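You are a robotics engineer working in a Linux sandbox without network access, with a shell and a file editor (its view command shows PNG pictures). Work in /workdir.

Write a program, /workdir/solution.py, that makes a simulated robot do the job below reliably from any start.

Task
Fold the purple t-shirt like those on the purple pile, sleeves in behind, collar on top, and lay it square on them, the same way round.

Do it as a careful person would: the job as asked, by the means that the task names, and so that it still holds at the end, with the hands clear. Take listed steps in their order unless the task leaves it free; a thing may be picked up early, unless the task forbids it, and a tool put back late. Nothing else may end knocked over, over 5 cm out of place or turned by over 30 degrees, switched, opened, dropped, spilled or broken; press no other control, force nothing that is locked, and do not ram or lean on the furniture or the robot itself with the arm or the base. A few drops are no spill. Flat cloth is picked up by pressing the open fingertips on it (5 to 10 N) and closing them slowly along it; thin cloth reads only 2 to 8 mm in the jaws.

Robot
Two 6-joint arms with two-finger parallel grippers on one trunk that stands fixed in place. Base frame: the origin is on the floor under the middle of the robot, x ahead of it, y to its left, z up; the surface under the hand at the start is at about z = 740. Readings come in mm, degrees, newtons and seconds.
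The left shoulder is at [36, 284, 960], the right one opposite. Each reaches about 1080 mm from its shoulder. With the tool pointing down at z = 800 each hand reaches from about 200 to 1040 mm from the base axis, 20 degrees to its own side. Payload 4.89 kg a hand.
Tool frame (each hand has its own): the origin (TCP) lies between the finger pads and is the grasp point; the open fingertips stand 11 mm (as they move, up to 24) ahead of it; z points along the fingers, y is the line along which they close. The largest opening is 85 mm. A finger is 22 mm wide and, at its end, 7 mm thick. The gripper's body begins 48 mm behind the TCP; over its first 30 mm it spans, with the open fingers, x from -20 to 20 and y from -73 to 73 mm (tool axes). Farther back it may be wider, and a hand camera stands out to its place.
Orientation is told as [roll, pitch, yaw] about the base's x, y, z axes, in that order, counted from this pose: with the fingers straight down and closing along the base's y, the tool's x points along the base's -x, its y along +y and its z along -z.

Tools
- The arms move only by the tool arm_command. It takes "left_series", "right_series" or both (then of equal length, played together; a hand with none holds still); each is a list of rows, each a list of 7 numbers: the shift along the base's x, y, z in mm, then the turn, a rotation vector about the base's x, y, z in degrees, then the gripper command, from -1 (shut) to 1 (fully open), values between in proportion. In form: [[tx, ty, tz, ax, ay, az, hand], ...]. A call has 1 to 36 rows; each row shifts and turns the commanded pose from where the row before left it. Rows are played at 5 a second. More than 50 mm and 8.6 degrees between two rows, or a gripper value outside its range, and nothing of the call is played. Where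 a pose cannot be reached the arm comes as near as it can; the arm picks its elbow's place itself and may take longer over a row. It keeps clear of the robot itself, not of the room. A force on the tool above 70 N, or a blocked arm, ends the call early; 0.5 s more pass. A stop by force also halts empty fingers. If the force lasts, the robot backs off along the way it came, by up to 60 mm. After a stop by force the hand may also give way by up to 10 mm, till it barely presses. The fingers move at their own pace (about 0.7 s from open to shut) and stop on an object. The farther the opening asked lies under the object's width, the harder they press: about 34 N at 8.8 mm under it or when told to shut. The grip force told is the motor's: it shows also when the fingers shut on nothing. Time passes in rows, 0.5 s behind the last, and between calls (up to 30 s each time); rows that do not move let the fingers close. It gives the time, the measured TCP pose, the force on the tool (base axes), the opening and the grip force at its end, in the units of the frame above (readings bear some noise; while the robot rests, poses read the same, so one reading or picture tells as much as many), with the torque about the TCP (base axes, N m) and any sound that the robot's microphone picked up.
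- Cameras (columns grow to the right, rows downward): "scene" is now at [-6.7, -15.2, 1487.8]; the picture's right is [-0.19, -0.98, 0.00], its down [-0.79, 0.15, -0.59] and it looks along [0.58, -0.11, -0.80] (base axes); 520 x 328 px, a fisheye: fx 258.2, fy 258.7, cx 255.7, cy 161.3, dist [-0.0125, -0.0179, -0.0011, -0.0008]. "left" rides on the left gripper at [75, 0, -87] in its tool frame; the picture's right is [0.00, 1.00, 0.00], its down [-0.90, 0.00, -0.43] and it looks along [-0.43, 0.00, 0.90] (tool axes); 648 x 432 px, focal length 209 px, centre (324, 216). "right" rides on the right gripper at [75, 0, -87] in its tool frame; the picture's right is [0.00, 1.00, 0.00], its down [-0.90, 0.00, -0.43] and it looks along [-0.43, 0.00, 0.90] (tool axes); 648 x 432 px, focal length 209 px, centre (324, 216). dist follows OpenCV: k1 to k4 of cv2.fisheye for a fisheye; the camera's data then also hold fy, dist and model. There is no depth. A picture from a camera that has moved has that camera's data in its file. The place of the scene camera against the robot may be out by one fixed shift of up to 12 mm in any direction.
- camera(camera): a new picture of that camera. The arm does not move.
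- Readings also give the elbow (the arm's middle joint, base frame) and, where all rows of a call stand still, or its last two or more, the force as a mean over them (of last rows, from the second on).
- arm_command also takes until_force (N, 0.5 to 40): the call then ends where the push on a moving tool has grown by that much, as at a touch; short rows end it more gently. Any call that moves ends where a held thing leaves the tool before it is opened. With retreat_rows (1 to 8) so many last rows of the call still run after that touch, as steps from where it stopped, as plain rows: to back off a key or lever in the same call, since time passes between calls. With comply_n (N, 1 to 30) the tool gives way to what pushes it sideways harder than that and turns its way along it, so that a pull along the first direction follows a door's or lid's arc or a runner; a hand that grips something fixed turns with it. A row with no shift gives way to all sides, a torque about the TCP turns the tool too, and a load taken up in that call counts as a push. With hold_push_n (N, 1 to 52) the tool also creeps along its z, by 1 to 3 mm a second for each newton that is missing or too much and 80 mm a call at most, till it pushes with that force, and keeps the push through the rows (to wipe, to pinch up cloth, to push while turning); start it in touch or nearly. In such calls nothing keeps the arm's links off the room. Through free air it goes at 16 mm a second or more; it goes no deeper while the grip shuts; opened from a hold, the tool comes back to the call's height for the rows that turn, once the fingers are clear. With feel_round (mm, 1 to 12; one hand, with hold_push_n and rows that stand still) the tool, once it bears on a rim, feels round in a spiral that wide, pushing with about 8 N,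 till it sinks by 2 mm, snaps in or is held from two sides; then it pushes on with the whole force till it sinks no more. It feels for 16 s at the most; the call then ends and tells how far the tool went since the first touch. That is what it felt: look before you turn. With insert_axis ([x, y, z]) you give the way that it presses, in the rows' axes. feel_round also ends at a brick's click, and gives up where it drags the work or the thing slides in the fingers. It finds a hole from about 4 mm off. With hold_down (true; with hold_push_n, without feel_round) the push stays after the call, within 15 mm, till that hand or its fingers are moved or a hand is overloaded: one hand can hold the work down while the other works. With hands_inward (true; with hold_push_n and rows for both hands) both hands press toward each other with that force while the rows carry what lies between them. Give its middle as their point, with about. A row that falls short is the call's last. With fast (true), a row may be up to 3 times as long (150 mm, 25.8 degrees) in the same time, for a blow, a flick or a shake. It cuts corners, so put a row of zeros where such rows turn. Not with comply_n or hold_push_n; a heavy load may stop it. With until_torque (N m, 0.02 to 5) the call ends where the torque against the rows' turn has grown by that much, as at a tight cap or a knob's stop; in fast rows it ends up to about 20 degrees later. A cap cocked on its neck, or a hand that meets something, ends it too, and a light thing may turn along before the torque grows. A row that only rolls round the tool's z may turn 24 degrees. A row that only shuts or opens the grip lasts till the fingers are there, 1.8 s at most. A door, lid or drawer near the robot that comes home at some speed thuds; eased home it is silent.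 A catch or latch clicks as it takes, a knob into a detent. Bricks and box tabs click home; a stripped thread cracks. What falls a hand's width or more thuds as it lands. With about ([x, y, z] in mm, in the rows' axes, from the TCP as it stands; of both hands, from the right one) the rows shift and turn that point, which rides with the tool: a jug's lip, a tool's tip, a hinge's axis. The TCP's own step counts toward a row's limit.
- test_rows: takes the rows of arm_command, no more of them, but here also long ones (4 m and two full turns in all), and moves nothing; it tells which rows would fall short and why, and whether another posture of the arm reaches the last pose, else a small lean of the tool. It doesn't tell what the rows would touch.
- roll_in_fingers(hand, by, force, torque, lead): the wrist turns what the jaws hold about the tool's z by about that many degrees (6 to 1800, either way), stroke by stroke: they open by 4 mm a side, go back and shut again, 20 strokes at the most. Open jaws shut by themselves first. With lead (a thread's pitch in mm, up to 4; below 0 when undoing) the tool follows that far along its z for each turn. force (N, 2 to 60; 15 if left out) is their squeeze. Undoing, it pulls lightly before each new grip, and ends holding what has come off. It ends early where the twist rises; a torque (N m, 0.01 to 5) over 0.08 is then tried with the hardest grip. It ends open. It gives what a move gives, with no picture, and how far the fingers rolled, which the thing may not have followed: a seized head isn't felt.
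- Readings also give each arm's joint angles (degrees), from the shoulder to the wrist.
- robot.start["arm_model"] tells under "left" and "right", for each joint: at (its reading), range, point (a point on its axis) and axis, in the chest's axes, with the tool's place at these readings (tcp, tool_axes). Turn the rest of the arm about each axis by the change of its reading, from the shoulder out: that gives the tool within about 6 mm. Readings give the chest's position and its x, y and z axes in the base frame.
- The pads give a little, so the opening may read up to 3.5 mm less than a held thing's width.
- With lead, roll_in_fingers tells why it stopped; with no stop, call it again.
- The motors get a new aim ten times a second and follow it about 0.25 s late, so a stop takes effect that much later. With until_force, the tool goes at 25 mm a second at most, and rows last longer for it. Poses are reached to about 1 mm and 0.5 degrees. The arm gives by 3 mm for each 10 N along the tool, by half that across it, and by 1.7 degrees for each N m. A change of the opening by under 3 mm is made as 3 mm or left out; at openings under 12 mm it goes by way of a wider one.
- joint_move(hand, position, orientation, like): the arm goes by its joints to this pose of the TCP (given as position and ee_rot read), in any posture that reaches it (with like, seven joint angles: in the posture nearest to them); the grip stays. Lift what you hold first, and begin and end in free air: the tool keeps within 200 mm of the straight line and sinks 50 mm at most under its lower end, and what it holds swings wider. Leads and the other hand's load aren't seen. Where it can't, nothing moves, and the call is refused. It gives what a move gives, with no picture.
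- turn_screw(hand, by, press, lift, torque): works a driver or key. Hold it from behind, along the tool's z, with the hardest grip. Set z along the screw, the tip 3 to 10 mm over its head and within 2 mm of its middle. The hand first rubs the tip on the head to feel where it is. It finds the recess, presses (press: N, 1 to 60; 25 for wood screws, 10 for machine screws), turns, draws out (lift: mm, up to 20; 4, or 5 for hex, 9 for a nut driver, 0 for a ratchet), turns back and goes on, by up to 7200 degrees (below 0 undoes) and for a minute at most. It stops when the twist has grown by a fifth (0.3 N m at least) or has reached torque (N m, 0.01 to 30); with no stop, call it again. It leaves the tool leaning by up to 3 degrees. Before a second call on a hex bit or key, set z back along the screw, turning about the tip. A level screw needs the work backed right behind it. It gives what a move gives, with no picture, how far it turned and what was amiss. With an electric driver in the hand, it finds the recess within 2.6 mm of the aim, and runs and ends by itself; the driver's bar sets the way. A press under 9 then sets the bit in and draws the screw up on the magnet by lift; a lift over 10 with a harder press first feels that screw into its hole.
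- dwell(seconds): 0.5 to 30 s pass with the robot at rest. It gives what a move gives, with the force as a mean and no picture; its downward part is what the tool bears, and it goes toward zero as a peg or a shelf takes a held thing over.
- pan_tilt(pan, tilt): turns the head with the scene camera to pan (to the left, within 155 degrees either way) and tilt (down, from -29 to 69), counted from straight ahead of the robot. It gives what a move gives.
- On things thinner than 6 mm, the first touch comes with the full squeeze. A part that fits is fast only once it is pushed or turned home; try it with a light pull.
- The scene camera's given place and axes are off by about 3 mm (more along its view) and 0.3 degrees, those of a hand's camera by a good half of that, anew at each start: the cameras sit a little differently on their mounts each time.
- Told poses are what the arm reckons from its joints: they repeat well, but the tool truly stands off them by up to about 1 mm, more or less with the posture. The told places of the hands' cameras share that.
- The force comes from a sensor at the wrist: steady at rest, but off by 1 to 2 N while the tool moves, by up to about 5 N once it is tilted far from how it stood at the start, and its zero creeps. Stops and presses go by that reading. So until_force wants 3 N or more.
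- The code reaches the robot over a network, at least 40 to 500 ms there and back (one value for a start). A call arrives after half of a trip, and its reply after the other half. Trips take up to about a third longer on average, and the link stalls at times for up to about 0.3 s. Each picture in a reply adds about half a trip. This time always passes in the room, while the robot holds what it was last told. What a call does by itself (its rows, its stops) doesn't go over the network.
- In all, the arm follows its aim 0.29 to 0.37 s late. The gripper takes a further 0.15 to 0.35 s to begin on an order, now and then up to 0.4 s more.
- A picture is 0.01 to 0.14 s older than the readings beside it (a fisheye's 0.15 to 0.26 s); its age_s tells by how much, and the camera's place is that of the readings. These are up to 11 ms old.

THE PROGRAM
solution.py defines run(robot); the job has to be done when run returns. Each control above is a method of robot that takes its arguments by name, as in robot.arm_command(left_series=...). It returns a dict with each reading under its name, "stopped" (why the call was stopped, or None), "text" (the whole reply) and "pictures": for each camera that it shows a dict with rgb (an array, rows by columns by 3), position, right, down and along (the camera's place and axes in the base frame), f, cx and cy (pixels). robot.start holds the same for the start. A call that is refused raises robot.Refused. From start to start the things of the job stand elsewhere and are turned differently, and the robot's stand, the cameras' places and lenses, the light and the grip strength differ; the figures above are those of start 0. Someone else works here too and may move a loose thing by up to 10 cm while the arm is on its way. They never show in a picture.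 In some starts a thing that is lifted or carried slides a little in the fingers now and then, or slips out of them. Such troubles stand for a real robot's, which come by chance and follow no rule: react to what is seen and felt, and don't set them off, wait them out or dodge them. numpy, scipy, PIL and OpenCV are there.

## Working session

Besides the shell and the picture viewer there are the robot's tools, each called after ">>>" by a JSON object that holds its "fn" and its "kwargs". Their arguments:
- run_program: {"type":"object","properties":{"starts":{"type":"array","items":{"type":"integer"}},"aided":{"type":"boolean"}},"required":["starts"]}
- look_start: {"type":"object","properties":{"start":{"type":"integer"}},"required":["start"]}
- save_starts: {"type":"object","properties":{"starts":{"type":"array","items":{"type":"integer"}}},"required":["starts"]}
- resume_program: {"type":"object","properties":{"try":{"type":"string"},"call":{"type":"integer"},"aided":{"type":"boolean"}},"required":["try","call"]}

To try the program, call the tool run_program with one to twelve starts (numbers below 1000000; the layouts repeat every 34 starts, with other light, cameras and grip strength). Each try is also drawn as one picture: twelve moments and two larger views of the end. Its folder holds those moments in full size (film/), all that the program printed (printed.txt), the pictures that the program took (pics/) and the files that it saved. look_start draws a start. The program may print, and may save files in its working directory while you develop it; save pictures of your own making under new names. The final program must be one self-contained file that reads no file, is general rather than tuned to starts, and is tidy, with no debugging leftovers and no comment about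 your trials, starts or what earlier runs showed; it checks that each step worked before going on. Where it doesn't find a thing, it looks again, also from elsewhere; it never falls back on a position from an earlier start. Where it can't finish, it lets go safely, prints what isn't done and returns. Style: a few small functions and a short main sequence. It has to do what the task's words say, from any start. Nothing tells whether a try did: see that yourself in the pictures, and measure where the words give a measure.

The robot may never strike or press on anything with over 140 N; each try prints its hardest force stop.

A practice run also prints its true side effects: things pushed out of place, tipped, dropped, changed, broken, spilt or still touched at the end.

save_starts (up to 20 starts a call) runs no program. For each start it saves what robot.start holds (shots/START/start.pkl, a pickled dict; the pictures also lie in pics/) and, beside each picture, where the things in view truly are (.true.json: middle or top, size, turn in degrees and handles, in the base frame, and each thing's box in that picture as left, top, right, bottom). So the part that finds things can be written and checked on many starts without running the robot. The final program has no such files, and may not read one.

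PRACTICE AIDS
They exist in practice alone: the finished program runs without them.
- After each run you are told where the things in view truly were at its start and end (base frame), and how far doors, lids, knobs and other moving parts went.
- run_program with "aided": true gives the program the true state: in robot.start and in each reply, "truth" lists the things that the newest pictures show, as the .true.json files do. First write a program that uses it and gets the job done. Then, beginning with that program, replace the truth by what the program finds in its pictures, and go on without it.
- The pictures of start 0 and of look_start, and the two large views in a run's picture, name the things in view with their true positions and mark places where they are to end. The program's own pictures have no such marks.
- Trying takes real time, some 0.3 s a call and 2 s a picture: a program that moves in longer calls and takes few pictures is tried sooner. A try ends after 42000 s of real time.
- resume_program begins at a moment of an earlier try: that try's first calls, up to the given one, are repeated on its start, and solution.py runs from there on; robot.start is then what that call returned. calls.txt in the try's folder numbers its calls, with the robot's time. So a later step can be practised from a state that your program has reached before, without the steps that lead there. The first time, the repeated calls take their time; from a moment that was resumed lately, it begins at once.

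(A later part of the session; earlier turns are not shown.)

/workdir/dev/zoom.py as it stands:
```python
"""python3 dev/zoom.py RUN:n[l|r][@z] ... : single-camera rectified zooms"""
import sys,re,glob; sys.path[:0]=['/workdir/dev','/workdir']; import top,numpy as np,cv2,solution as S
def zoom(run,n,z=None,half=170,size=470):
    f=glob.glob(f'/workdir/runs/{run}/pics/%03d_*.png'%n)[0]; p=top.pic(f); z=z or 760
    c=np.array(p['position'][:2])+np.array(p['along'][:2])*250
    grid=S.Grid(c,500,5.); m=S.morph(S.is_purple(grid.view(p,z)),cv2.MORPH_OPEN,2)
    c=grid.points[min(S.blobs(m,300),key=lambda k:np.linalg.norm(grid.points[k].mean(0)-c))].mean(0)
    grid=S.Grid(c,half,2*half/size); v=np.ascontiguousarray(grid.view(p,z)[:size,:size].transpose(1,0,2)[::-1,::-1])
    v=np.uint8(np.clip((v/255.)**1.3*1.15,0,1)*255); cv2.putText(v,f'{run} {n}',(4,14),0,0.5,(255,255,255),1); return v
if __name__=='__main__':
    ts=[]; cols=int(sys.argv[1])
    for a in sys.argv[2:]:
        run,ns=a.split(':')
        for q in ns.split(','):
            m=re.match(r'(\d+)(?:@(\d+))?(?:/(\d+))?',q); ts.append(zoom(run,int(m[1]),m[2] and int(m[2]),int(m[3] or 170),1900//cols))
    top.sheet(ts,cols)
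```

```bash
cd /workdir; cat src/g_spread.py src/h_fold.py
```

```text
# ---------------------------------------------------------------- spreading

# How the shirt hangs from two hands: about how far they are apart, its depth, and how far it stands out beside them.
Hang = namedtuple("Hang", "width depth margin")
HANGS = BY_SHOULDERS, BY_SIDE, BY_HEM, BY_ANY = Hang(220, 455, 110), Hang(430, 400, 50), Hang(300, 490, 90), Hang(300, 510, 40)
FACE_DOWN = 12.0


def landmark(arms, sight, frame, wanted, beyond, side):
    """The point of the outline that stands for a point of the pattern, and how doubtful it is."""
    point = sight.nearest(frame.place(np.multiply(beyond, (1, side))))
    gap = np.linalg.norm(point - frame.place(np.multiply(wanted, (1, side))))
    rumpled = sight.creases(Box(point, 0, 120, 120))
    return point, gap / 25 + 4 * rumpled + 3 * (arms.held_near(point) and (gap > 18 or rumpled > 0.3))


def known_holds(arms, sight, frame):
    """Holds by the shoulders and the hem's corners, each with its doubt."""
    shoulders = [landmark(arms, sight, frame, V["shoulder"], V["shoulder"], side) for side in (1, -1)]
    corners = [landmark(arms, sight, frame, HEM_CORNER, (-45, 215), side) for side in (1, -1)]
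    for hang, extra, pair in ((BY_SHOULDERS, 0, shoulders), (BY_HEM, 1.5, corners),
                              *((BY_SIDE, 1.5, pair) for pair in zip(shoulders, corners))):
        points, doubts = zip(*pair)
        yield extra + sum(doubts) + 4 * all(map(arms.held_near, points)), hang, points


def blind_holds(arms, sight):
    """Holds for a shape that tells little: a wad by its ends, else a long edge that was not held last."""
    if sight.area < 55000:
        distances = np.linalg.norm(sight.outline[:, None] - sight.outline, axis=-1)
        yield 8, BY_ANY, sight.outline[list(np.unravel_index(distances.argmax(), distances.shape))]
    corners = cv2.approxPolyDP(cv2.convexHull(np.float32(sight.outline)), 28, True)[:, 0].astype(float)
    for points in zip(corners, np.roll(corners, 1, 0)):
        yield 13 - min(np.linalg.norm(np.subtract(*points)), 400) / 100 + 2 * sum(map(arms.held_near, points)) ** 2, BY_ANY, points


def holds(arms, bench, sight, frame):
    """The ways to hang the shirt by two points of its outline that are within reach, the most promising first."""
    candidates = list(blind_holds(arms, sight))
    if sight.area > 70000 and (sight.chest or sight.support(frame) > 560):
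        candidates += known_holds(arms, sight, frame)
    found = []
    for (doubt, hang, points), hands in itertools.product(candidates, (HANDS, HANDS[::-1])):
        grips = {hand: sight.grip(point, V["open_s"] if hang is BY_SHOULDERS else 40) for hand, point in zip(hands, points)}
        left, right = (grips[hand].spot for hand in HANDS)
        if pair_strain(left, right) + bench.near_wall(left, right) / 2 < TOO_AWKWARD and np.linalg.norm(left - right) > 175:
            face_up = int(np.sign(across(left - right) @ (left - sight.centre))) * (1 if sight.chest else -1)
            onward = np.clip(bench.lays[hang, face_up] - bench.lays[hang, -face_up], 0, FACE_DOWN) / 4
            onward += min(bench.drawback(hands[0]), 6) if hang is BY_SIDE else 0
            found.append((doubt + pair_strain(left, right) / 4 + abs(swing(left, right)) / 300 + onward, hang, grips))
    found.sort(key=lambda entry: entry[0])
    say("holds", [(round(d, 1), h.depth) for d, h, _ in found[:5]])
    return [entry[1:] for entry in found]


def hang_up(arms, bench, height, lift=150):
    """Lifts the shirt in front of the head's camera and draws it just taut; gives the distance of the hands."""
    width = np.linalg.norm(np.subtract(*arms.spots().values()))
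    _, frame = bench.best(range(-15, 16, 15), lambda heading, at: (
        pair_strain(at(0, 230), at(0, -230), height, 980) + bench.cover(at, (-60, 60), (-230, 230))
        + (np.linalg.norm(at(0, 0) - (620, 100), axis=-1) / 200) ** 2))
    close, wide = ({hand: frame.place((0, SIDE[hand] * distance / 2)) for hand in HANDS} for distance in (width - 15, 620))
    carry(arms, arms.to(arms.spots(), lift), arms.to(close, height, arms.turn_to(close)))
    arms.face(frame.centre)
    arms.move(arms.to(wide, height), step=12, until_force=3.5)
    if len(arms.holding()) < 2:
        raise Trouble("the cloth slipped")
    return np.linalg.norm(np.subtract(*arms.spots().values())) - 8


def next_strain(bench, hang, at, side):
    """How awkward the next hold is likely to be once the shirt is laid out."""
    if hang is BY_SIDE:
        return pair_strain(at(255, 210 * side), at(255, -210 * side))
    if hang is BY_ANY:
        return pair_strain(at(420, 150 * side), at(420, -150 * side))
    ends = (0, 430) if hang is BY_SHOULDERS else (430, 0)
    return np.mean([np.minimum(bench.side_strain(*(at(a, FOLD_LINE * edge) for a in ends)), 12) for edge in (1, -1)], 0)


def plan_lay(bench, hang, width, side):
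    """Where to lay the hanging shirt, and the cost of that; side 1 trails it away from the robot."""
    half, start = width / 2, hang.depth + 10

    def cost(heading, at):
        first, last = ((at(a, side * half), at(a, -side * half)) for a in (start, 0))
        return (pair_strain(*first, start, 1000) + pair_strain(*last) + bench.near_wall(*first, *last)
                + bench.cover(at, (0, min(hang.depth, 460)), (-half - hang.margin, half + hang.margin))
                + np.minimum(next_strain(bench, hang, at, side), 12))
    return bench.best(90 * (1 - side) + np.arange(-75, 76, 15), cost)


def lay_out(arms, bench, hang, width):
    """Lays the hanging shirt down, trailing behind the hands, face up if there is room for that."""
    half, start = width / 2, hang.depth + 10
    face_up = -1 if print_faces_robot(arms, bench) else 1
    plans = {side: plan_lay(bench, hang, width, side) for side in (1, -1)}
    side = min(plans, key=lambda side: plans[side][0] + FACE_DOWN * (side != face_up))
    least, frame = plans[side]
    say("lay", round(least, 1), frame, side, face_up, width)
    path = [({hand: frame.place((a, side * SIDE[hand] * half)) for hand in HANDS}, height)
            for a, height in ((start, start + 30), (start, start + 30), (60, 35), (0, 10))]
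    turn = arms.turn_to(path[0][0])
    carry(arms, *(arms.to(spots, height, turn) for spots, height in path), step=45)
    release(arms, HANDS)
    return frame.place((220, 0))


def take_apart(arms, bench, box, level, deeper):
    """Takes a folded shirt up by its top layer at the shoulders and lays it out again; gives where it then lies."""
    grips = {hand: Grip(box.place((65 - 7 * deeper, SIDE[hand] * CORNER)), box.axes()[0], 40 + deeper) for hand in HANDS}
    pinch(arms, grips, level + 18, 8, -box.heading)
    say("apart reads", [arms.reply[hand + "_opening"] for hand in HANDS])
    return lay_out(arms, bench, BY_SHOULDERS, hang_up(arms, bench, 505, level + 400))


def spread_once(arms, bench, sight, frame, passed_over):
    """Takes the shirt up and lays it out more open than it was, passing over so many holds; gives where it then lies."""
    if sight.chest and sight.area < 55000 and not passed_over:
        packet = sight.box(wrap(sight.chest.heading), *PACKET_SIZE)
        if pile_strain(packet) < TOO_AWKWARD:
            return take_apart(arms, bench, packet, 0, 0)
    for hang, grips in holds(arms, bench, sight, frame)[passed_over:]:
        pinch(arms, grips, turn=-swing(*(grips[hand].spot for hand in HANDS)))
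        return lay_out(arms, bench, hang, hang_up(arms, bench, hang.depth + 50))
    hand, point = min(itertools.product(HANDS, sight.outline[::4]), key=lambda entry: strain(*entry) + bench.near_wall(entry[1]))
    stand_back(arms, [other for other in HANDS if other != hand])
    pinch(arms, {hand: sight.grip(point)})
    return lay_strip(arms, bench, hand)


# ---------------------------------------------------------------- folding

ONE_LAYER = 2.3


def side_grips(sight, frame, side, leeway, deeper):
    """The pinches at the shoulder's and the hem's end of a side's fold line; None if that side is not ready."""
    neck_part, hem_part = stretch((430, -30), (500, 125), side), stretch((-5, 60), (130, 180), side)
    neck, hem = sight.settle(frame, NECK, 20), sight.settle(frame, hem_part, 5)
    line = FOLD_LINE * side
    shoulder = neck.place((sight.edge(neck, 0, line) - 17, line))
    corner = hem.place((-sight.edge(hem, 180, -V["hem_line"] * side), V["hem_line"] * side))
    faults = np.array([(1 - sight.follows(neck, neck_part)) / 0.35, (1 - sight.follows(hem, hem_part)) / 0.4,
                       np.linalg.norm(neck.own(corner) - (0, V["hem_line"] * side)) / 35, abs(neck.own(sight.chest.place(MOON))[1]) / 22,
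                       sight.creases(Box(frame.place((280, 65 * side)), frame.heading, 200, 130)) / 0.05,
                       sight.creases(Box(frame.place((250, 0)), frame.heading, 260, 240)) / 0.2])
    say("side", side, faults.round(2))
    if faults.max() < leeway:
        return faults.mean(), (Grip(shoulder, neck.axes()[1], 28), scoop(corner, hem.axes()[0], 48 + deeper, 2))
    return None


def fold_line(bench, sight, frame, leeway, deeper):
    """The side that is best fit for folding, and the hands' grips on it, the shoulder's first; None if neither is."""
    found = []
    for side in (1, -1) if sight.chest and sight.area > 115000 else ():
        ready = side_grips(sight, frame, side, leeway, deeper)
        for hands in (HANDS, HANDS[::-1]) if ready else ():
            grips = dict(zip(hands, ready[1]))
            spots = [grips[hand].spot for hand in HANDS]
            awkward = pair_strain(*spots) + bench.near_wall(*spots) / 2 + bench.drawback(hands[0], [side])
            if awkward < TOO_AWKWARD:
                found.append((awkward + 10 * ready[0], side, grips))
    return min(found, key=lambda entry: entry[0])[1:] if found else None


def fold_first_side(arms, bench, side, grips):
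    """Hangs the shirt from a fold line and lays it face down, so that the side beyond the line ends up on top."""
    least, place = bench.plans[next(iter(grips)), side]
    say("plan", least, place, side, list(grips))
    length = np.linalg.norm(np.subtract(*(grip.spot for grip in grips.values()))) - V["slack1"]
    path = [({hand: place.place((a, b * side)) for hand, a in zip(grips, (16 + length, 16))}, height, lean)
            for b, height, lean in ((282, 430, 0), (282, 400, 0), (-35, 65, 0.6), (-FOLD_LINE, 12, 1))]
    turn = swing(*(path[0][0][hand] for hand in HANDS)) - swing(*(grips[hand].spot for hand in HANDS))
    pinch(arms, grips, turn=turn)
    say("op1 reads", [arms.reply[hand + "_opening"] for hand in grips])
    if list(grips)[1] not in arms.holding(ONE_LAYER):
        raise Missed("only the upper layer of the hem was caught")
    carry(arms, arms.to(arms.spots(), 150),
          *(arms.to(spots, height, turn, 25 * lean * side * place.axes()[1]) for spots, height, lean in path), step=42)
    release(arms, HANDS, 24)
    return place


def crease_of(sight, place, side):
    """The first side's crease, from the hem's end on."""
    own = place.own(sight.outline)
    edge = own[(own[:, 0] > 40) & (own[:, 0] < 400) & (own[:, 1] * side < -30)]
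    if len(edge) < 30:
        raise Trouble("the shirt does not lie as it was laid")
    slope, offset = np.polyfit(*edge.T, 1)
    say("crease", round(slope, 3), round(offset), "bent", np.std(edge[:, 1] - slope * edge[:, 0]).round(1))
    if np.std(edge[:, 1] - slope * edge[:, 0]) > 9:
        raise Trouble("the first side is not folded straight")
    crease = Box(place.place((0, offset)), place.heading + bearing((1, slope)))
    return crease._replace(centre=crease.place((-np.median([sight.edge(crease, 180, -b * side) for b in (60, 110, 160)]), 0)))


def fold_second_side(arms, bench, place, side, deeper):
    """Takes the open side by the sleeve and at the hem and turns it over on to the back."""
    sight = look(arms, bench, place.place((230, 50 * side)))
    crease = crease_of(sight, place, side)
    neck = sight.settle(crease._replace(centre=crease.place((0, FOLD_LINE * side))), stretch((430, -80), (500, 130), side), 50)
    nape = crease.own(neck.place(NAPE)) * (1, side)
    hem = -sight.edge(crease, 180, -200 * side)
    seam = sight.edge(crease, 90 * side, -(hem + 22) * side)
    tip = sight.nearest(neck.place((390, 330 * side)))
    creases = sight.creases(Box(crease.place((230, 195 * side)), crease.heading, 380, 70))
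    say("second: nape", nape.round(), round(sight.follows(neck, NECK), 2), "seam", round(seam), "hem", round(hem), "tip", neck.own(tip).round(), "creases", round(creases, 3))
    if (abs(nape[1] - FOLD_LINE) > V["first_tol"] or abs(seam - 255) > 35 or abs(hem) > 26 or creases > V["crease2"]
            or np.linalg.norm(neck.own(tip) * (1, side) - SLEEVE_TIP) > 70):
        raise Trouble("the open side does not lie flat")
    width = np.clip(2 * nape[1], *V["width"])
    line = crease._replace(centre=crease.place((0, width * side)))
    grips = [sight.grip(tip, 34 + deeper), scoop(crease.place((hem + 22, seam * side)), -side * crease.axes()[1], 30 + deeper)]
    starts = line.own([grip.spot for grip in grips])
    sleeve, corner = (grip.spot + grip.opening / 2 * grip.inward for grip in grips)
    ends = line.own([(sleeve + neck.place((350, 227 * side))) / 2, corner]) * (1, -1) + np.outer(V["back2"], (0, side))
    hands = min((HANDS, HANDS[::-1]), key=lambda order: sum(pair_strain(*line.place(own)[::SIDE[order[0]]]) for own in (starts, ends)))
    say("grips", hands, starts.round().ravel(), ends.round().ravel())
    pinch(arms, dict(zip(hands, grips)))
    radii = np.maximum(np.abs(starts[:, 1]) - 15, 20)
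    carry(arms, *(arms.to(dict(zip(hands, line.place(starts + (ends - starts) * part))), 10 + rise * radii, 0, V["tilt2"] * lean * side * line.axes()[1])
                  for part, rise, lean in ((0.12, 0.6, 0), (0.48, 0.9, 0.3), (0.85, 0.6, 0.7), (1, 0.2, 1), (1, 0.03, 1))), step=25)
    release(arms, HANDS, 24)
    return crease._replace(centre=crease.place((0, width / 2 * side)))


def fold_in_half(arms, bench, place, side, deeper):
    """Takes the strip by its shoulders, sleeves and all, and turns them over on to the hem; gives where the packet lies."""
    sight = look(arms, bench, place.place((230, 0)), 8)
    box = sight.box(place.heading, 455, 205)
    widths = [sight.edge(box, 90, -a) + sight.edge(box, -90, a) for a in (-200, -100, 0, 100, 170)]
    say("strip", box, "out", box.outside(sight.outline).max().round(), "off", place.own(box.centre), "widths", np.round(widths))
    if abs(box.length - 460) > 30 or np.abs(np.subtract(widths, 207)).max() > V["strip_tol"]:
        raise Trouble("the sides are not folded straight")
    strip = Box(box.place((-box.length / 2, 0)), box.heading)
    slide = min(SLIDES, key=lambda slide: bench.halving(lambda *own: strip.place(own), slide))
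    grips, held, fold = {}, {}, (box.length - V["over"]) / 2
    for hand in HANDS:
        way = -SIDE[hand]
        offset = way * np.clip(sight.edge(strip, 90 * way, -415 * way) - 20, 76, 88)
        shoulder = np.array([min(sight.edge(strip, 0, offset), box.length - 2) - deeper, offset])
        opening = V["open3"][way == side]
        grips[hand], held[hand] = scoop(strip.place(shoulder), -strip.axes()[0], opening, V["dip3"]), shoulder - (bite(opening), 0)
    pinch(arms, grips, 10, 9)
    say("slide", slide, "held", held, "op3 reads", {hand: arms.reply[hand + "_opening"] for hand in HANDS}, "op2 side", HANDS[side > 0])

    def stop(frame, part, height, lean=0):
        return arms.to({hand: frame.place((fold + part * (a - fold), b)) for hand, (a, b) in held.items()},
                       height, 0, lean * frame.axes()[0])
    slid = Box(strip.place((slide, 0)), strip.heading)
    carry(arms, stop(strip, 0.95, 65), stop(slid, 0.94, 70), stop(slid, 0.6, 110), stop(slid, 0, 115), step=40)
    hem = hem_of(arms, bench, slid)
    carry(arms, stop(hem, -0.6, 90, 15), stop(hem, -0.92, 50, V["tilt3"]), stop(hem, -1, 20, V["tilt3"]), step=40)
    release(arms, HANDS, V["rel3"])
    return Box(hem.centre, hem.heading + 180)


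def hem_of(arms, bench, expected):
    """The middle of the strip's hem, as the hands' cameras see it while they hold the other end."""
    sight = sight_of([arms.picture(hand) for hand in HANDS], bench, expected.centre, 8)
    if sight:
        end = -np.mean([sight.edge(expected, 180, b) for b in (-65, 0, 65)])
        own = expected.own(sight.points)
        crosswise = own[(own[:, 0] > end + 25) & (own[:, 0] < end + 100), 1]
        say("hem", end, np.percentile(crosswise, (1, 99)) if len(crosswise) else None)
        if abs(end) < 40 and len(crosswise) and abs(np.ptp(crosswise) - 207) < 40:
            return expected._replace(centre=expected.place((end, np.percentile(crosswise, (1, 99)).mean())))
    return expected


def push_pile(arms, bench, goal):
    """Slides the pile to the goal with the right hand's open fingertips, leaning under a shirt that lies on it."""
    if np.linalg.norm(goal.centre - bench.pile.centre) < 25:
        return
    stand_back(arms, ["left"])
    for _ in range(4):
        error = -goal.own(bench.pile.centre)
        axis = np.abs(error).argmax()
        way, distance = np.sign(error[axis]) * goal.axes()[axis], abs(error[axis])
        if distance < 15:
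            break
        behind = bench.pile.centre - (FOLDED_SIZE[axis] / 2 + 13) * way
        heading = arm_heading("right", behind)
        yaw = heading + wrap(bearing(way) - heading, 180)
        shift = distance * way + np.clip(error[1 - axis], -distance / 6, distance / 6) * goal.axes()[1 - axis]
        start, end = (reaching("right", behind + part, 6 * bench.laden - 8, yaw, 85, 25 * bench.laden * way) for part in (-40 * way, shift))
        if arms.move({"right": start.shifted(z=140)}, {"right": start}) and arms.move({"right": end}, step=18):
            bench.pile = bench.pile._replace(centre=bench.pile.centre + shift)
        back = arms.pose["right"].shifted(*-25 * way)
        if not arms.move({"right": back}, {"right": back.shifted(z=140)}):
            arms.move({"right": back.shifted(z=140)})
        bench.pile = pile_from_above(arms, bench.pile, 250) or bench.pile
        say("pushed", bench.pile)
    bench.plan_round(bench.pile)


def faults_of(sight, box, leeway):
    """How a folded shirt falls short of filling the box like those on the pile; nothing if it does not."""
    if not sight.chest:
        return ["its print is not on top"]
    moon = box.own(sight.chest.place(MOON))
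    out, creases, turn = box.outside(sight.outline).max(), sight.creases(Box(box.place((-25, 0)), box.heading, 150, 170)), wrap(sight.chest.heading - box.heading)
    say("faults: moon", moon.round(), "turn", round(turn), "out", round(out), "creases", round(creases, 3))
    checks = {"its collar is out of place": max(abs(moon[0] + 52) / 30, abs(moon[1]) / 24), "it lies askew": abs(turn) / 28,
              "a part sticks out": out / 18, "it is not smooth": creases / 0.28}
    return [fault for fault, size in checks.items() if size > leeway]


def lay_on_pile(arms, bench, hem, deeper):
    """Looks the packet over, and takes it to the pile if it is fit for it."""
    sight = look(arms, bench, hem.place((-115, 0)), 14)
    packet = sight.box(hem.heading, *PACKET_SIZE)
    faults = faults_of(sight, packet, arms.leeway())
    say("packet", packet, faults)
    if np.abs(np.subtract(packet[2:], PACKET_SIZE)).max() > V["packet_tol"] * arms.leeway() or faults:
        raise Trouble("the shirt is not folded square")
    push_pile(arms, bench, bench.dock)
    bench.note_pile(pile_from_above(arms, bench.pile, 150))
    say("pile", bench.pile)
    edges = np.array([sight.edge(packet, 0, SIDE[hand] * CORNER) for hand in HANDS])
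    edges -= np.clip(edges - packet.own(hem.centre)[0] - 8, 0, 12)
    move_packet(arms, bench, packet, edges, V["open4"] + deeper / 2)


def move_packet(arms, bench, packet, edges, opening):
    """Takes the packet by all the layers at its two upper corners and lays it on the pile, its fold first."""
    pile = bench.pile
    corners = {hand: np.array([edge, SIDE[hand] * CORNER]) for hand, edge in zip(HANDS, edges)}
    say("corners", corners)
    turn = wrap(pile.heading - packet.heading)
    pinch(arms, {hand: scoop(packet.place(own), -packet.axes()[0], opening, V["dip4"]) for hand, own in corners.items()}, 16, 10)
    say("op4 reads", [arms.reply[hand + "_opening"] for hand in HANDS])
    held = {hand: own - (bite(opening), 0) for hand, own in corners.items()}
    depth = packet.length / 2 + edges.mean() - bite(opening)
    carry(arms, *(arms.to({hand: packet.place(own - (part * depth, 0)) for hand, own in held.items()}, rise * depth)
                  for part, rise in ((0.15, 0.6), (0.7, 1.05), (0.85, 1.5))), step=30)
    stops = [arms.to({hand: pile.place(own + (V["land4"] - part * depth, 0)) for hand, own in held.items()}, PILE_HEIGHT + 16 + rise * depth,
                     turn, -V["tilt4"] * lean * pile.axes()[0])
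             for part, rise, lean in ((1, 1.25, 0), (1, 1.25, 0), (0.98, 0.93, 0), (0.68, 0.78, 0), (0.3, 0.45, 0.5), (0.08, 0.18, 1), (0, 0, 1))]
    bench.laden = True
    carry(arms, stops[0], step=35)
    arms.picture("scene")
    carry(arms, *stops[1:], step=25)
    release(arms, HANDS, V["rel4"])


def height_on_pile(arms, pile):
    """How high the cloth stands above the pile, as the left hand's camera sees it from the side."""
    ways = (along(bearing(pile.centre - BASE["left"]) - turn) for turn in range(0, 181, 10))
    way = next(way for way in ways if np.linalg.norm(pile.centre - 430 * way - BASE["left"]) > 325)
    pose = reaching("left", pile.centre - 190 * way, 115, bearing(way), 85, 65 * way)
    arms.move({"left": pose.shifted(z=120)}, {"left": pose})
    picture = arms.picture("left")
    arms.move({"left": pose.shifted(z=200)})
    heights, offsets = np.mgrid[0:100, -150:150:2]
    screen = np.dstack([pile.centre + offsets[..., None] * across(way), TABLE_Z + PILE_HEIGHT + heights])
    cloth = is_purple(cv2.remap(np.ascontiguousarray(picture["rgb"]), project(picture, screen.astype(np.float32)), None, cv2.INTER_LINEAR))
    profile = np.minimum.accumulate(morph(cloth, cv2.MORPH_CLOSE, 8)).sum(0)
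    say("side view", profile[::6], np.percentile(profile, 95))
    return np.percentile(profile, 95)


def faults_on_pile(arms, bench):
    pile = bench.pile
    sight = sight_of(pictures_from_above(arms, pile.centre), bench, pile.centre, PILE_HEIGHT + 12, on_pile=True)
    if not sight:
        return ["it is not there"]
    faults = faults_of(sight, Box(pile.centre, pile.heading, *PILE_SIZE), arms.leeway())
    say("END", faults)
    return faults + ["it is bunched up"] * bool(height_on_pile(arms, pile) > V["top"] * arms.leeway())
```

```bash
cd /workdir; cat src/i_main.py dev/tail.py; cat dev/mk.py; cat dev/sub.py; cat dev/lg.sh
```

```text
# ---------------------------------------------------------------- the job

def persist(step, arms, *arguments):
    """Does a step, looking anew and pinching deeper if a pinch catches nothing."""
    for deeper in (0, 7):
        try:
            return step(arms, *arguments, deeper)
        except Missed:
            say("missed")
            release(arms, HANDS)
    return step(arms, *arguments, 14)


def fetch(arms, bench):
    """Where the loose shirt lies; one that was badly laid on the pile is taken off it first."""
    centre = locate(arms, bench)
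    if centre is None and not bench.laden:
        raise GiveUp("the loose shirt was not found")
    if centre is None:
        return persist(take_apart, arms, bench, bench.pile, PILE_HEIGHT)
    return centre


def make_room(arms, bench, sight):
    """Slides the bare pile to its parking place, if it has one and the shirt is not in the way."""
    bench.laden = bench.laden and bench.pile.outside(sight.points).min() < 45
    if bench.park and bench.lane(bench.park).outside(sight.points).min() > 45:
        push_pile(arms, bench, bench.park)


def do_job(arms, bench):
    centre, mishaps = None, 0
    while arms.reply["clock"] < PATIENCE:
        try:
            sight = look(arms, bench, fetch(arms, bench) if centre is None else centre)
            frame, centre = sight.fit(), None
            make_room(arms, bench, sight)
            say("LOOK", "area", sight.area, "print", sight.print_area, "support", round(sight.support(frame)), frame)
            line = mishaps < 2 and fold_line(bench, sight, frame, 1.15 * arms.leeway(), 10 * mishaps)
            if late(V['cap'] + 900 * bool(line)):
                break
            if not line:
                centre, mishaps = spread_once(arms, bench, sight, frame, mishaps // 2), 0
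                continue
            place, mishaps = fold_first_side(arms, bench, *line), 0
            place = persist(fold_second_side, arms, bench, place, line[0])
            place = persist(fold_in_half, arms, bench, place, line[0])
            persist(lay_on_pile, arms, bench, place)
            faults = faults_on_pile(arms, bench)
            if extra(arms, bench, faults):
                continue
            if not faults:
                return
            if arms.leeway() > 1 or late(V['cap']):
                raise GiveUp("the shirt lies on the pile, but " + " and ".join(faults))
        except Trouble as trouble:
            say("TROUBLE", trouble)
            centre, mishaps = None, mishaps + 1
            let_go(arms, bench)
    raise GiveUp("the shirt could not be folded")


def run(robot):
    arms, bench = Arms(robot), None
    try:
        bench = survey(arms)
        do_job(arms, bench)
    except GiveUp as reason:
        print("Not done:", reason)
    if bench:
        push_pile(arms, bench, bench.home)
    stand_back(arms, HANDS)


import os, time
V = dict(cap=5000, rel3=24, shoulder=(448, 112), open_s=30, slack1=6, first_tol=17, crease2=0.13, width=(196, 210), back2=(6, 4), tilt2=30, strip_tol=30,
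         open3=(42, 48), over=12, dip3=4, tilt3=25, packet_tol=22, open4=68, dip4=6, land4=-6, tilt4=20, rel4=40, hem_line=112, top=47, redo=0, pat=0)
T0 = [None]
def late(limit): return T0[0] is not None and time.time() - T0[0] > limit
OUT = [None]
def say(*a):
    if OUT[0]: print('==', *a, file=OUT[0], flush=True)
class Log:
    def __init__(s,r):
        s.r=r; s.start=r.start; s.Refused=r.Refused; s.t0=time.time(); s.n=0; s.last=None; s.note(r.start,'start')
    def note(s,o,tag):
        T=[t for t in o.get('truth') or [] if t['name']=='purple t-shirt']; P=[t for t in o.get('truth') or [] if t['name'].startswith('folded')]
        f=lambda v:' '.join('%.0f'%x for x in v); p=lambda *a:print(*a,file=OUT[0],flush=True)
        if 'clock' not in o: p('#%d %s'%(s.n,tag)); return o
        p('#%d %s t=%.1f real=%.0f'%(s.n,tag,o['clock'],time.time()-s.t0),*['%s(%s|%s|F %s|o %.1f)'%(h[0],f(o[h+'_position']),f(o[h+'_ee_rot']),f(o[h+'_contact_force']),o[h+'_opening']) for h in HANDS],(o['stopped'] or '')[:120])
        for line in o.get('text','').split('\n'):
            if 'short' in line or 'could not' in line or 'sound' in line: p('     !',line[:200])
        if T:
            t=' '.join(['     T',' | '.join(f(c) for c in T[0].get('own_corners',[])),'N',f(T[0].get('neck',[])),str({k:v for k,v in T[0].items() if k not in('name','own_corners','neck','box')})])
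            if t!=s.last: p(t)
            s.last=t
        if P and tag.startswith(('start','camera s')): p('     P',[(q['centre'],q['yaw']+90) for q in P])
        return o
    def __getattr__(s,k):
        def call(**kw):
            s.n+=1
            return s.note(getattr(s.r,k)(**kw),k[:6]+' '+(kw.get('camera') or ''))
        return call
run_plain = run
def extra(arms,bench,faults):
    if V['pat']:
        P=bench.pile; spots={h:P.place((78,SIDE[h]*78)) for h in HANDS}
        st=lambda z:{h:reaching(h,spots[h],z,P.heading+SIDE[h]*25*(np.linalg.norm(spots[h]-BASE[h])<UPRIGHT_REACH),30) for h in HANDS}
        if pair_strain(*spots.values(),60)<8:
            arms.move(st(160),st(PILE_HEIGHT+45)); arms.move(st(PILE_HEIGHT+17),step=10); arms.move(st(160)); say('patted'); arms.picture('scene')
            say('after pat',faults_on_pile(arms,bench))
    return not late(V['redo'])
def variants(sid):
    n=int(sid.split('start')[-1]) if 'start' in sid else 0
    V.update(redo=2500, pat=1)
    if n in (205,232,223,208): V.update(hem_line=118)
    if n in (205,217,218,208): V.update(open4=60, land4=-4)
    if n in (217,232,236,208): V.update(dip3=7)
def run(robot):
    OUT[0] = open('log.txt', 'w'); np.set_printoptions(suppress=True, precision=1, linewidth=200, legacy='1.25'); T0[0] = time.time()
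    variants(os.getcwd()); say(V)
    run_plain(Log(robot))
import sys,glob,os
def source(tail=None,only=None):
    s=''.join(open(f).read() for f in sorted(glob.glob('/workdir/src/*.py')) if not only or os.path.basename(f)[0] in only)
    return s+(open(tail).read() if tail else '')
def module(tail=None,only=None):
    import types,linecache
    m=types.ModuleType('sol'); src=source(tail,only); name='<sol %s %s>'%(tail,only); linecache.cache[name]=(len(src),None,src.splitlines(True),name); exec(compile(src,name,'exec'),m.__dict__); return m
if __name__=='__main__':
    open('/workdir/solution.py','w').write(source(sys.argv[1] if len(sys.argv)>1 else None))
def sub(f,*pairs):
    f='/workdir/'+f; s=open(f).read()
    for a,b in zip(pairs[::2],pairs[1::2]):
        assert s.count(a)==1,(f,a,s.count(a)); s=s.replace(a,b)
    open(f,'w').write(s)
def swap(f,start,end,new):
    f='/workdir/'+f; s=open(f).read(); i=s.index(start); j=s.index(end,i+1) if end else len(s)
    open(f,'w').write(s[:i]+new+s[j:])
#!/bin/bash
awk '/^#/{if(match($0,/t=[0-9.]+ real=[0-9]+/))t=substr($0,RSTART+2,RLENGTH-2); n=$1} /^==/&&!/cap/{print n,t,$0} /^ +!/{print "   ",$0} /stopped/&&!/as much as was asked/{print substr($0,1,12), substr($0,index($0,"stopped"))}' runs/$1/log.txt | sed -E 's/([0-9]\.[0-9][0-9])[0-9]+/\1/g; s/centre=array//; s/heading=//; s/, length=0, width=0//; s/ real=/\//; s/== //; s/ +/ /g' | cut -c1-${2:-150}
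```

```bash
cd /workdir; cat dev/marks.py; cat dev/op3v.py; cat /tmp/h1.py; ls runs | tail -30; rm -f /tmp/m.png; python3 dev/marks.py 8 crease,strip,packet,END '021_*'
```

```text
"""python3 dev/marks.py COLS TAG[,TAG] RUNGLOB... : zoomed views at every log mark (crease, strip, packet, END, LOOK)"""
import sys,glob,os; sys.path[:0]=['/workdir/dev','/workdir']
import zoom,top,ends,numpy as np
cols=int(sys.argv[1]); tags=sys.argv[2].split(','); ts=[]
P={'crease':(0,745,300),'strip':(0,748,270),'packet':(1,760,170),'END':(1,795,170),'LOOK':(0,745,320),'pile':(1,775,170)}
for g in sys.argv[3:]:
    for d in sorted(glob.glob('/workdir/runs/'+g)):
        r=os.path.basename(d)
        for t,a,b in ends.marks(r,tuple('== '+t for t in tags)):
            i,z,half=P[t]; ts.append(zoom.zoom(r,(a,b)[i],z,half,1560//cols))
top.sheet(ts,cols)
"""collar end of each strip with the fingers' footprints, and the packet that came of it"""
import sys,glob,os; sys.path[:0]=['/workdir/dev','/workdir']
from op3 import *
import top,ends,cv2
def rect(d,n,F,a,b,z,k):
    A,B=np.mgrid[a[0]:a[1]:-k,b[0]:b[1]:-k]; pts=np.dstack([F.place(np.dstack([A,B])),np.full(A.shape,z)]).astype(np.float32)
    ps=[top.pic(glob.glob(f'{d}/pics/%03d_*.png'%m)[0]) for m in n]; p=min(ps,key=lambda p:np.linalg.norm(np.array(p['position'][:2])+np.array(p['along'][:2])*100-F.place((np.mean(a),0))))
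    v=cv2.remap(p['rgb'],S.project(p,pts),None,cv2.INTER_CUBIC).astype(np.float32); m=S.is_purple(np.uint8(v)); mu=np.median(v[m],0) if m.any() else 128
    return np.uint8(np.clip((v/mu*(130,90,190)-(130,90,190))*1.8+(130,90,190),0,255))
if __name__=='__main__':
  ts=[]
  for g in sys.argv[2:]:
   for d in sorted(glob.glob(f'/workdir/runs/{g}')):
    r=os.path.basename(d); L=open(d+'/log.txt').read().split('\n'); M=ends.marks(r,('== strip','== packet')); I=[i for i,l in enumerate(L) if l.startswith(('== strip','== packet'))]
    for q,(i,m) in enumerate(zip(I,M)):
        if m[0]!='strip' or q+1>=len(M) or M[q+1][0]!='packet': continue
        j=nxt(L,i+1,'=='); B=box(L[i]); F=S.Box(B.place((-B.length/2,0)),B.heading); H,o,_=hands(last(L,j,'#')); k=0.7
        v=rect(d,m[1:],F,(500,300),(135,-135),748,k); side=L[j].split()[-1]
        for h,name in zip(F.own(H),S.HANDS):
            w=(48 if name==side else 42)/2
            for s in (1,-1): cv2.rectangle(v,(int((135-h[1]-11)/k),int((500-h[0]-s*w)/k)),(int((135-h[1]+11)/k),int((500-h[0]-s*(w+7))/k)),(0,255,255) if name=='left' else (255,0,0),1)
        cv2.putText(v,f'{r[9:]} L{o[0]} R{o[1]}',(4,280),0,0.5,(0,0,0),2); P=box(L[I[q+1]])
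        ts.append(np.vstack([v,rect(d,M[q+1][1:],P,(140,-30),(135,-135),762,k)]))
  top.sheet(ts,int(sys.argv[1]))
import sys,glob,os,re; sys.path[:0]=['/workdir/dev','/workdir']
import top,ends,numpy as np,cv2,solution as S
ts=[]
for d in sorted(glob.glob('/workdir/runs/021_*')):
    r=os.path.basename(d); L=open(d+'/log.txt').read().split('\n')
    st=[l for l in L if l.startswith('== strip')]; sl=[l for l in L if l.startswith('== slide')]
    for (t,a,b),s,q in zip(ends.marks(r,('== hem',)),st,sl):
        m=re.search(r"\[(.*?)\]\), heading=([-\d.]+), length=([\d.]+)",s); B=S.Box(np.array(eval('['+m[1]+']')),float(m[2])); F=S.Box(B.place((-float(m[3])/2+int(q.split()[2]),0)),B.heading)
        A,Bb=np.mgrid[-70:330:1.3,-170:170:1.3]; pts=np.dstack([F.place(np.dstack([A,Bb])),np.full(A.shape,746.)]).astype(np.float32)
        for n in (a,b):
            p=top.pic(glob.glob(f'{d}/pics/%03d_*.png'%n)[0]); v=cv2.remap(p['rgb'],S.project(p,pts),None,1)
            cv2.rectangle(v,(int(68/1.3),int(70/1.3)),(int(272/1.3),int(298/1.3)),(0,255,0),1); cv2.putText(v,r[9:]+' '+q.split()[2],(4,14),0,0.5,(255,0,0),1); ts.append(v)
top.sheet(ts,6)
017_start165
018_start171
018_start173
018_start176
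018_start181
018_start187
018_start191
018_start193
018_start202
019_start1
019_start13
019_start14
019_start19
019_start23
019_start28
019_start29
019_start6
020_start1
020_start13
020_start23
020_start28
020_start6
021_start205
021_start208
021_start211
021_start217
021_start218
021_start223
021_start232
021_start236
```

View /tmp/m.png

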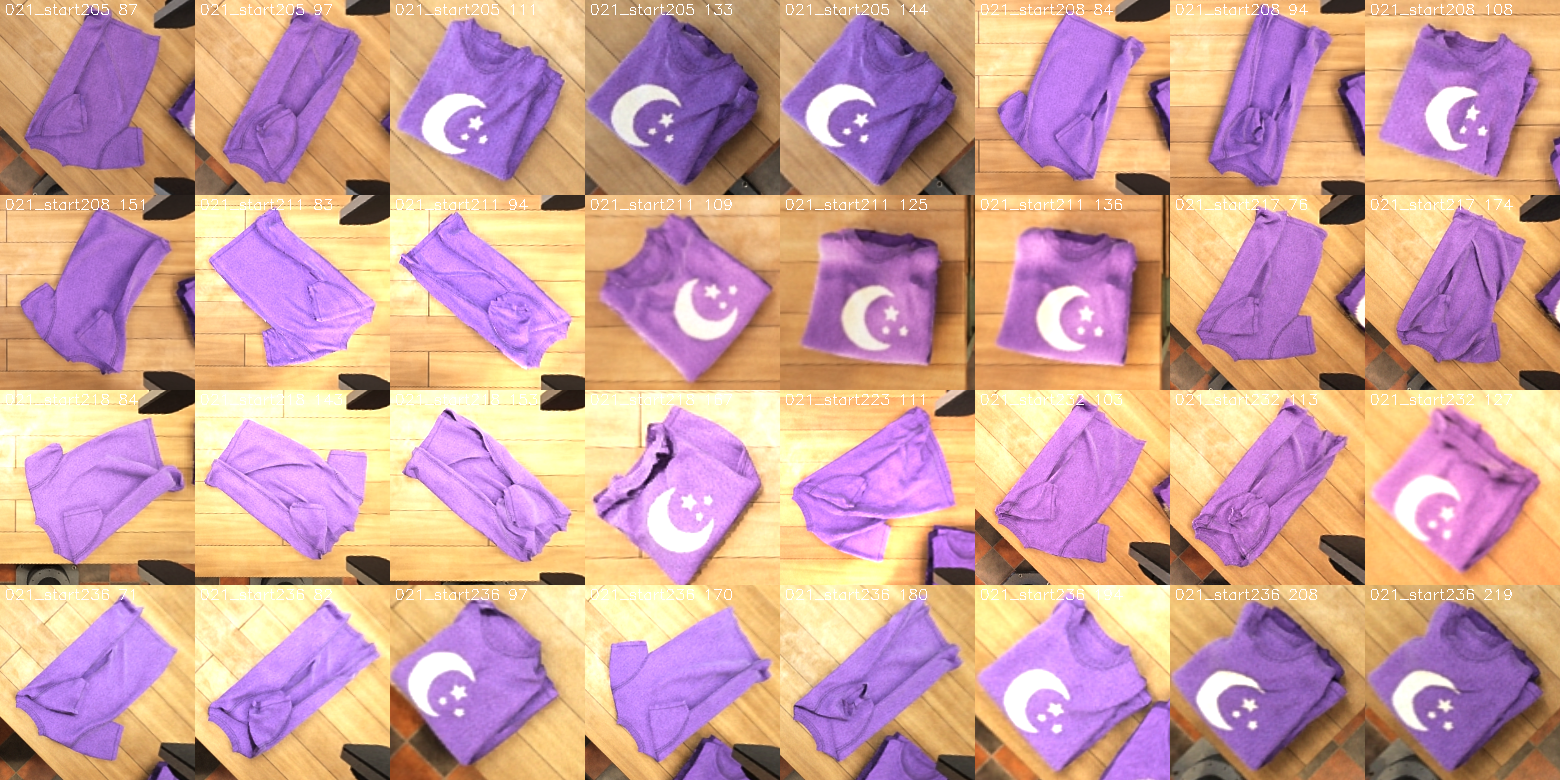

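```bash
cd /workdir; rm -f /tmp/m.png; python3 dev/op3v.py 4 '021_*'; python3 dev/op3.py '018_*' '021_*' | cut -c1-260
```

```text
018 173 L466 neck 466,  0 grips 443,-74 446, 79 reads 6.5 6.1 l sl225| pk 232x206 neck 112, -3 z 2 grips  81, 75  82,-80 lean -25 -10 hem  98  83 top 38 moon [-49. -10.] turn 14 out 7 c 0.103
018 173 L465 neck 465, 22 grips 445,-76 442, 76 reads 6.5 4.3 r sl225| pk 232x207 neck 112,-21 z13 grips  81, 80  75,-73 lean -25  -6 hem  86 103 top 44 moon [-46. 4.] turn -8 out 13 c 0.095
018 176 L470 neck 467,-10 grips 447,-75 450, 80 reads 4.1 6.8 l sl300| pk 235x202 neck 116,  9 z 2 grips  85, 74  83,-82 lean -25  19 hem 113  80 top 37 moon [-47. -8.] turn 5 out 10 c 0.053
018 181 L463 neck 462,  2 grips 443,-81 429, 82 reads 8.3 7.6 r sl150| pk 212x209 neck  82, -4 z20 grips  98, 81  82,-84 lean -25  -6 hem 103 103 top 55 moon [-50. 13.] turn 12 out 7 c 0.059
018 187 L459 neck 456, 23 grips 440,-78 436, 76 reads 6.4 4.1 r sl75 | pk 227x206 neck 117,-25 z 2 grips  87, 76  81,-79 lean -25  -8 hem  77 104 top 36 moon [-61. -5.] turn 23 out 11 c 0.145
018 187 L455 neck 453, -9 grips 430,-88 431, 87 reads 6.9 6.4 l sl75 | pk 227x215 neck 117,  6 z 2 grips  81, 87  83,-88 lean -26  -0 hem 115  95 top 42 moon [-45. -10.] turn 6 out 14 c 0.033
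018 191 L470 neck 470,-16 grips 440,-76 449, 85 reads 4.3 6.1 l sl225| pk 235x215 neck 115, 11 z 2 grips  70, 73  83,-88 lean -25  -2 hem 108  57 top 45 moon [-52. -9.] turn 15 out 18 c 0.044
018 191 L461 neck 461,  4 grips 441,-76 434, 76 reads 3.2 4.0 r sl150| pk 209x208 neck  86,  1 z26 grips  91, 79  80,-73 lean -25  -2 hem 106  99 top 52 moon [-48. 8.] turn 6 out 9 c 0.081
018 202 L452 neck 450,  7 grips 422,-77 434, 76 reads 4.8 6.5 l sl300| pk 223x213 neck 114,-10 z 2 grips  74, 76  85,-76 lean  18 -25 hem 102  87 top 42 moon [-40. -19.] turn -1 out 6 c 0.164
021 205 L462 neck 462, -6 grips 440,-82 437, 77 reads 3.9 6.6 r sl150| pk 223x225 neck 107, 22 z17 grips  90,101  81,-59 lean  -6 -25 hem 118  97 top 36 moon [-58. 12.] turn 10 out 6 c 0.171
021 208 L453 neck 449,-10 grips 429,-79 433, 82 reads 3.5 4.4 l sl0  | pk 217x216 neck 110, 14 z 2 grips  78, 82  88,-78 lean -25 -25 hem 103  90 top 42 moon [-27. -16.] turn 3 out 22 c 0.085
021 211 L461 neck 460, -9 grips 438,-76 439, 80 reads 6.7 7.3 l sl300| pk 229x213 neck 117,  4 z 5 grips  81, 73  82,-84 lean -25   3 hem 118  86 top 34 moon [-48. -12.] turn 5 out 6 c 0.097
021 218 L449 neck 450,  8 grips 421,-78 424, 76 reads 4.3 5.9 r sl225| pk 209x255 neck  55, 13 z33 grips  76, 98  76,-56 lean -25  -4 hem 114  91 top 57 moon [-40. 32.] turn 8 out 10 c 0.097
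021 232 L449 neck 454,-10 grips 424,-82 420, 75 reads 3.5 6.4 r sl150| pk 207x219 neck  60, 16 z27 grips  70, 91  71,-68 lean  10 -25 hem 115 110 top 57 moon [-48. 10.] turn 4 out 5 c 0.129
021 236 L463 neck 460,-15 grips 443,-81 439, 75 reads 3.6 6.7 r sl300| pk 227x215 neck 124, 28 z17 grips  94, 92  89,-66 lean  16 -25 hem 110  92 top 45 moon [-40. 28.] turn 4 out 11 c 0.071
021 236 L461 neck 458,-20 grips 437,-84 438, 81 reads 7.6 6.1 l sl300| pk 226x220 neck 113, 30 z 7 grips  87, 89  90,-76 lean  22 -25 hem 114 106 top 32 moon [-49. 5.] turn -1 out 12 c 0.045
```

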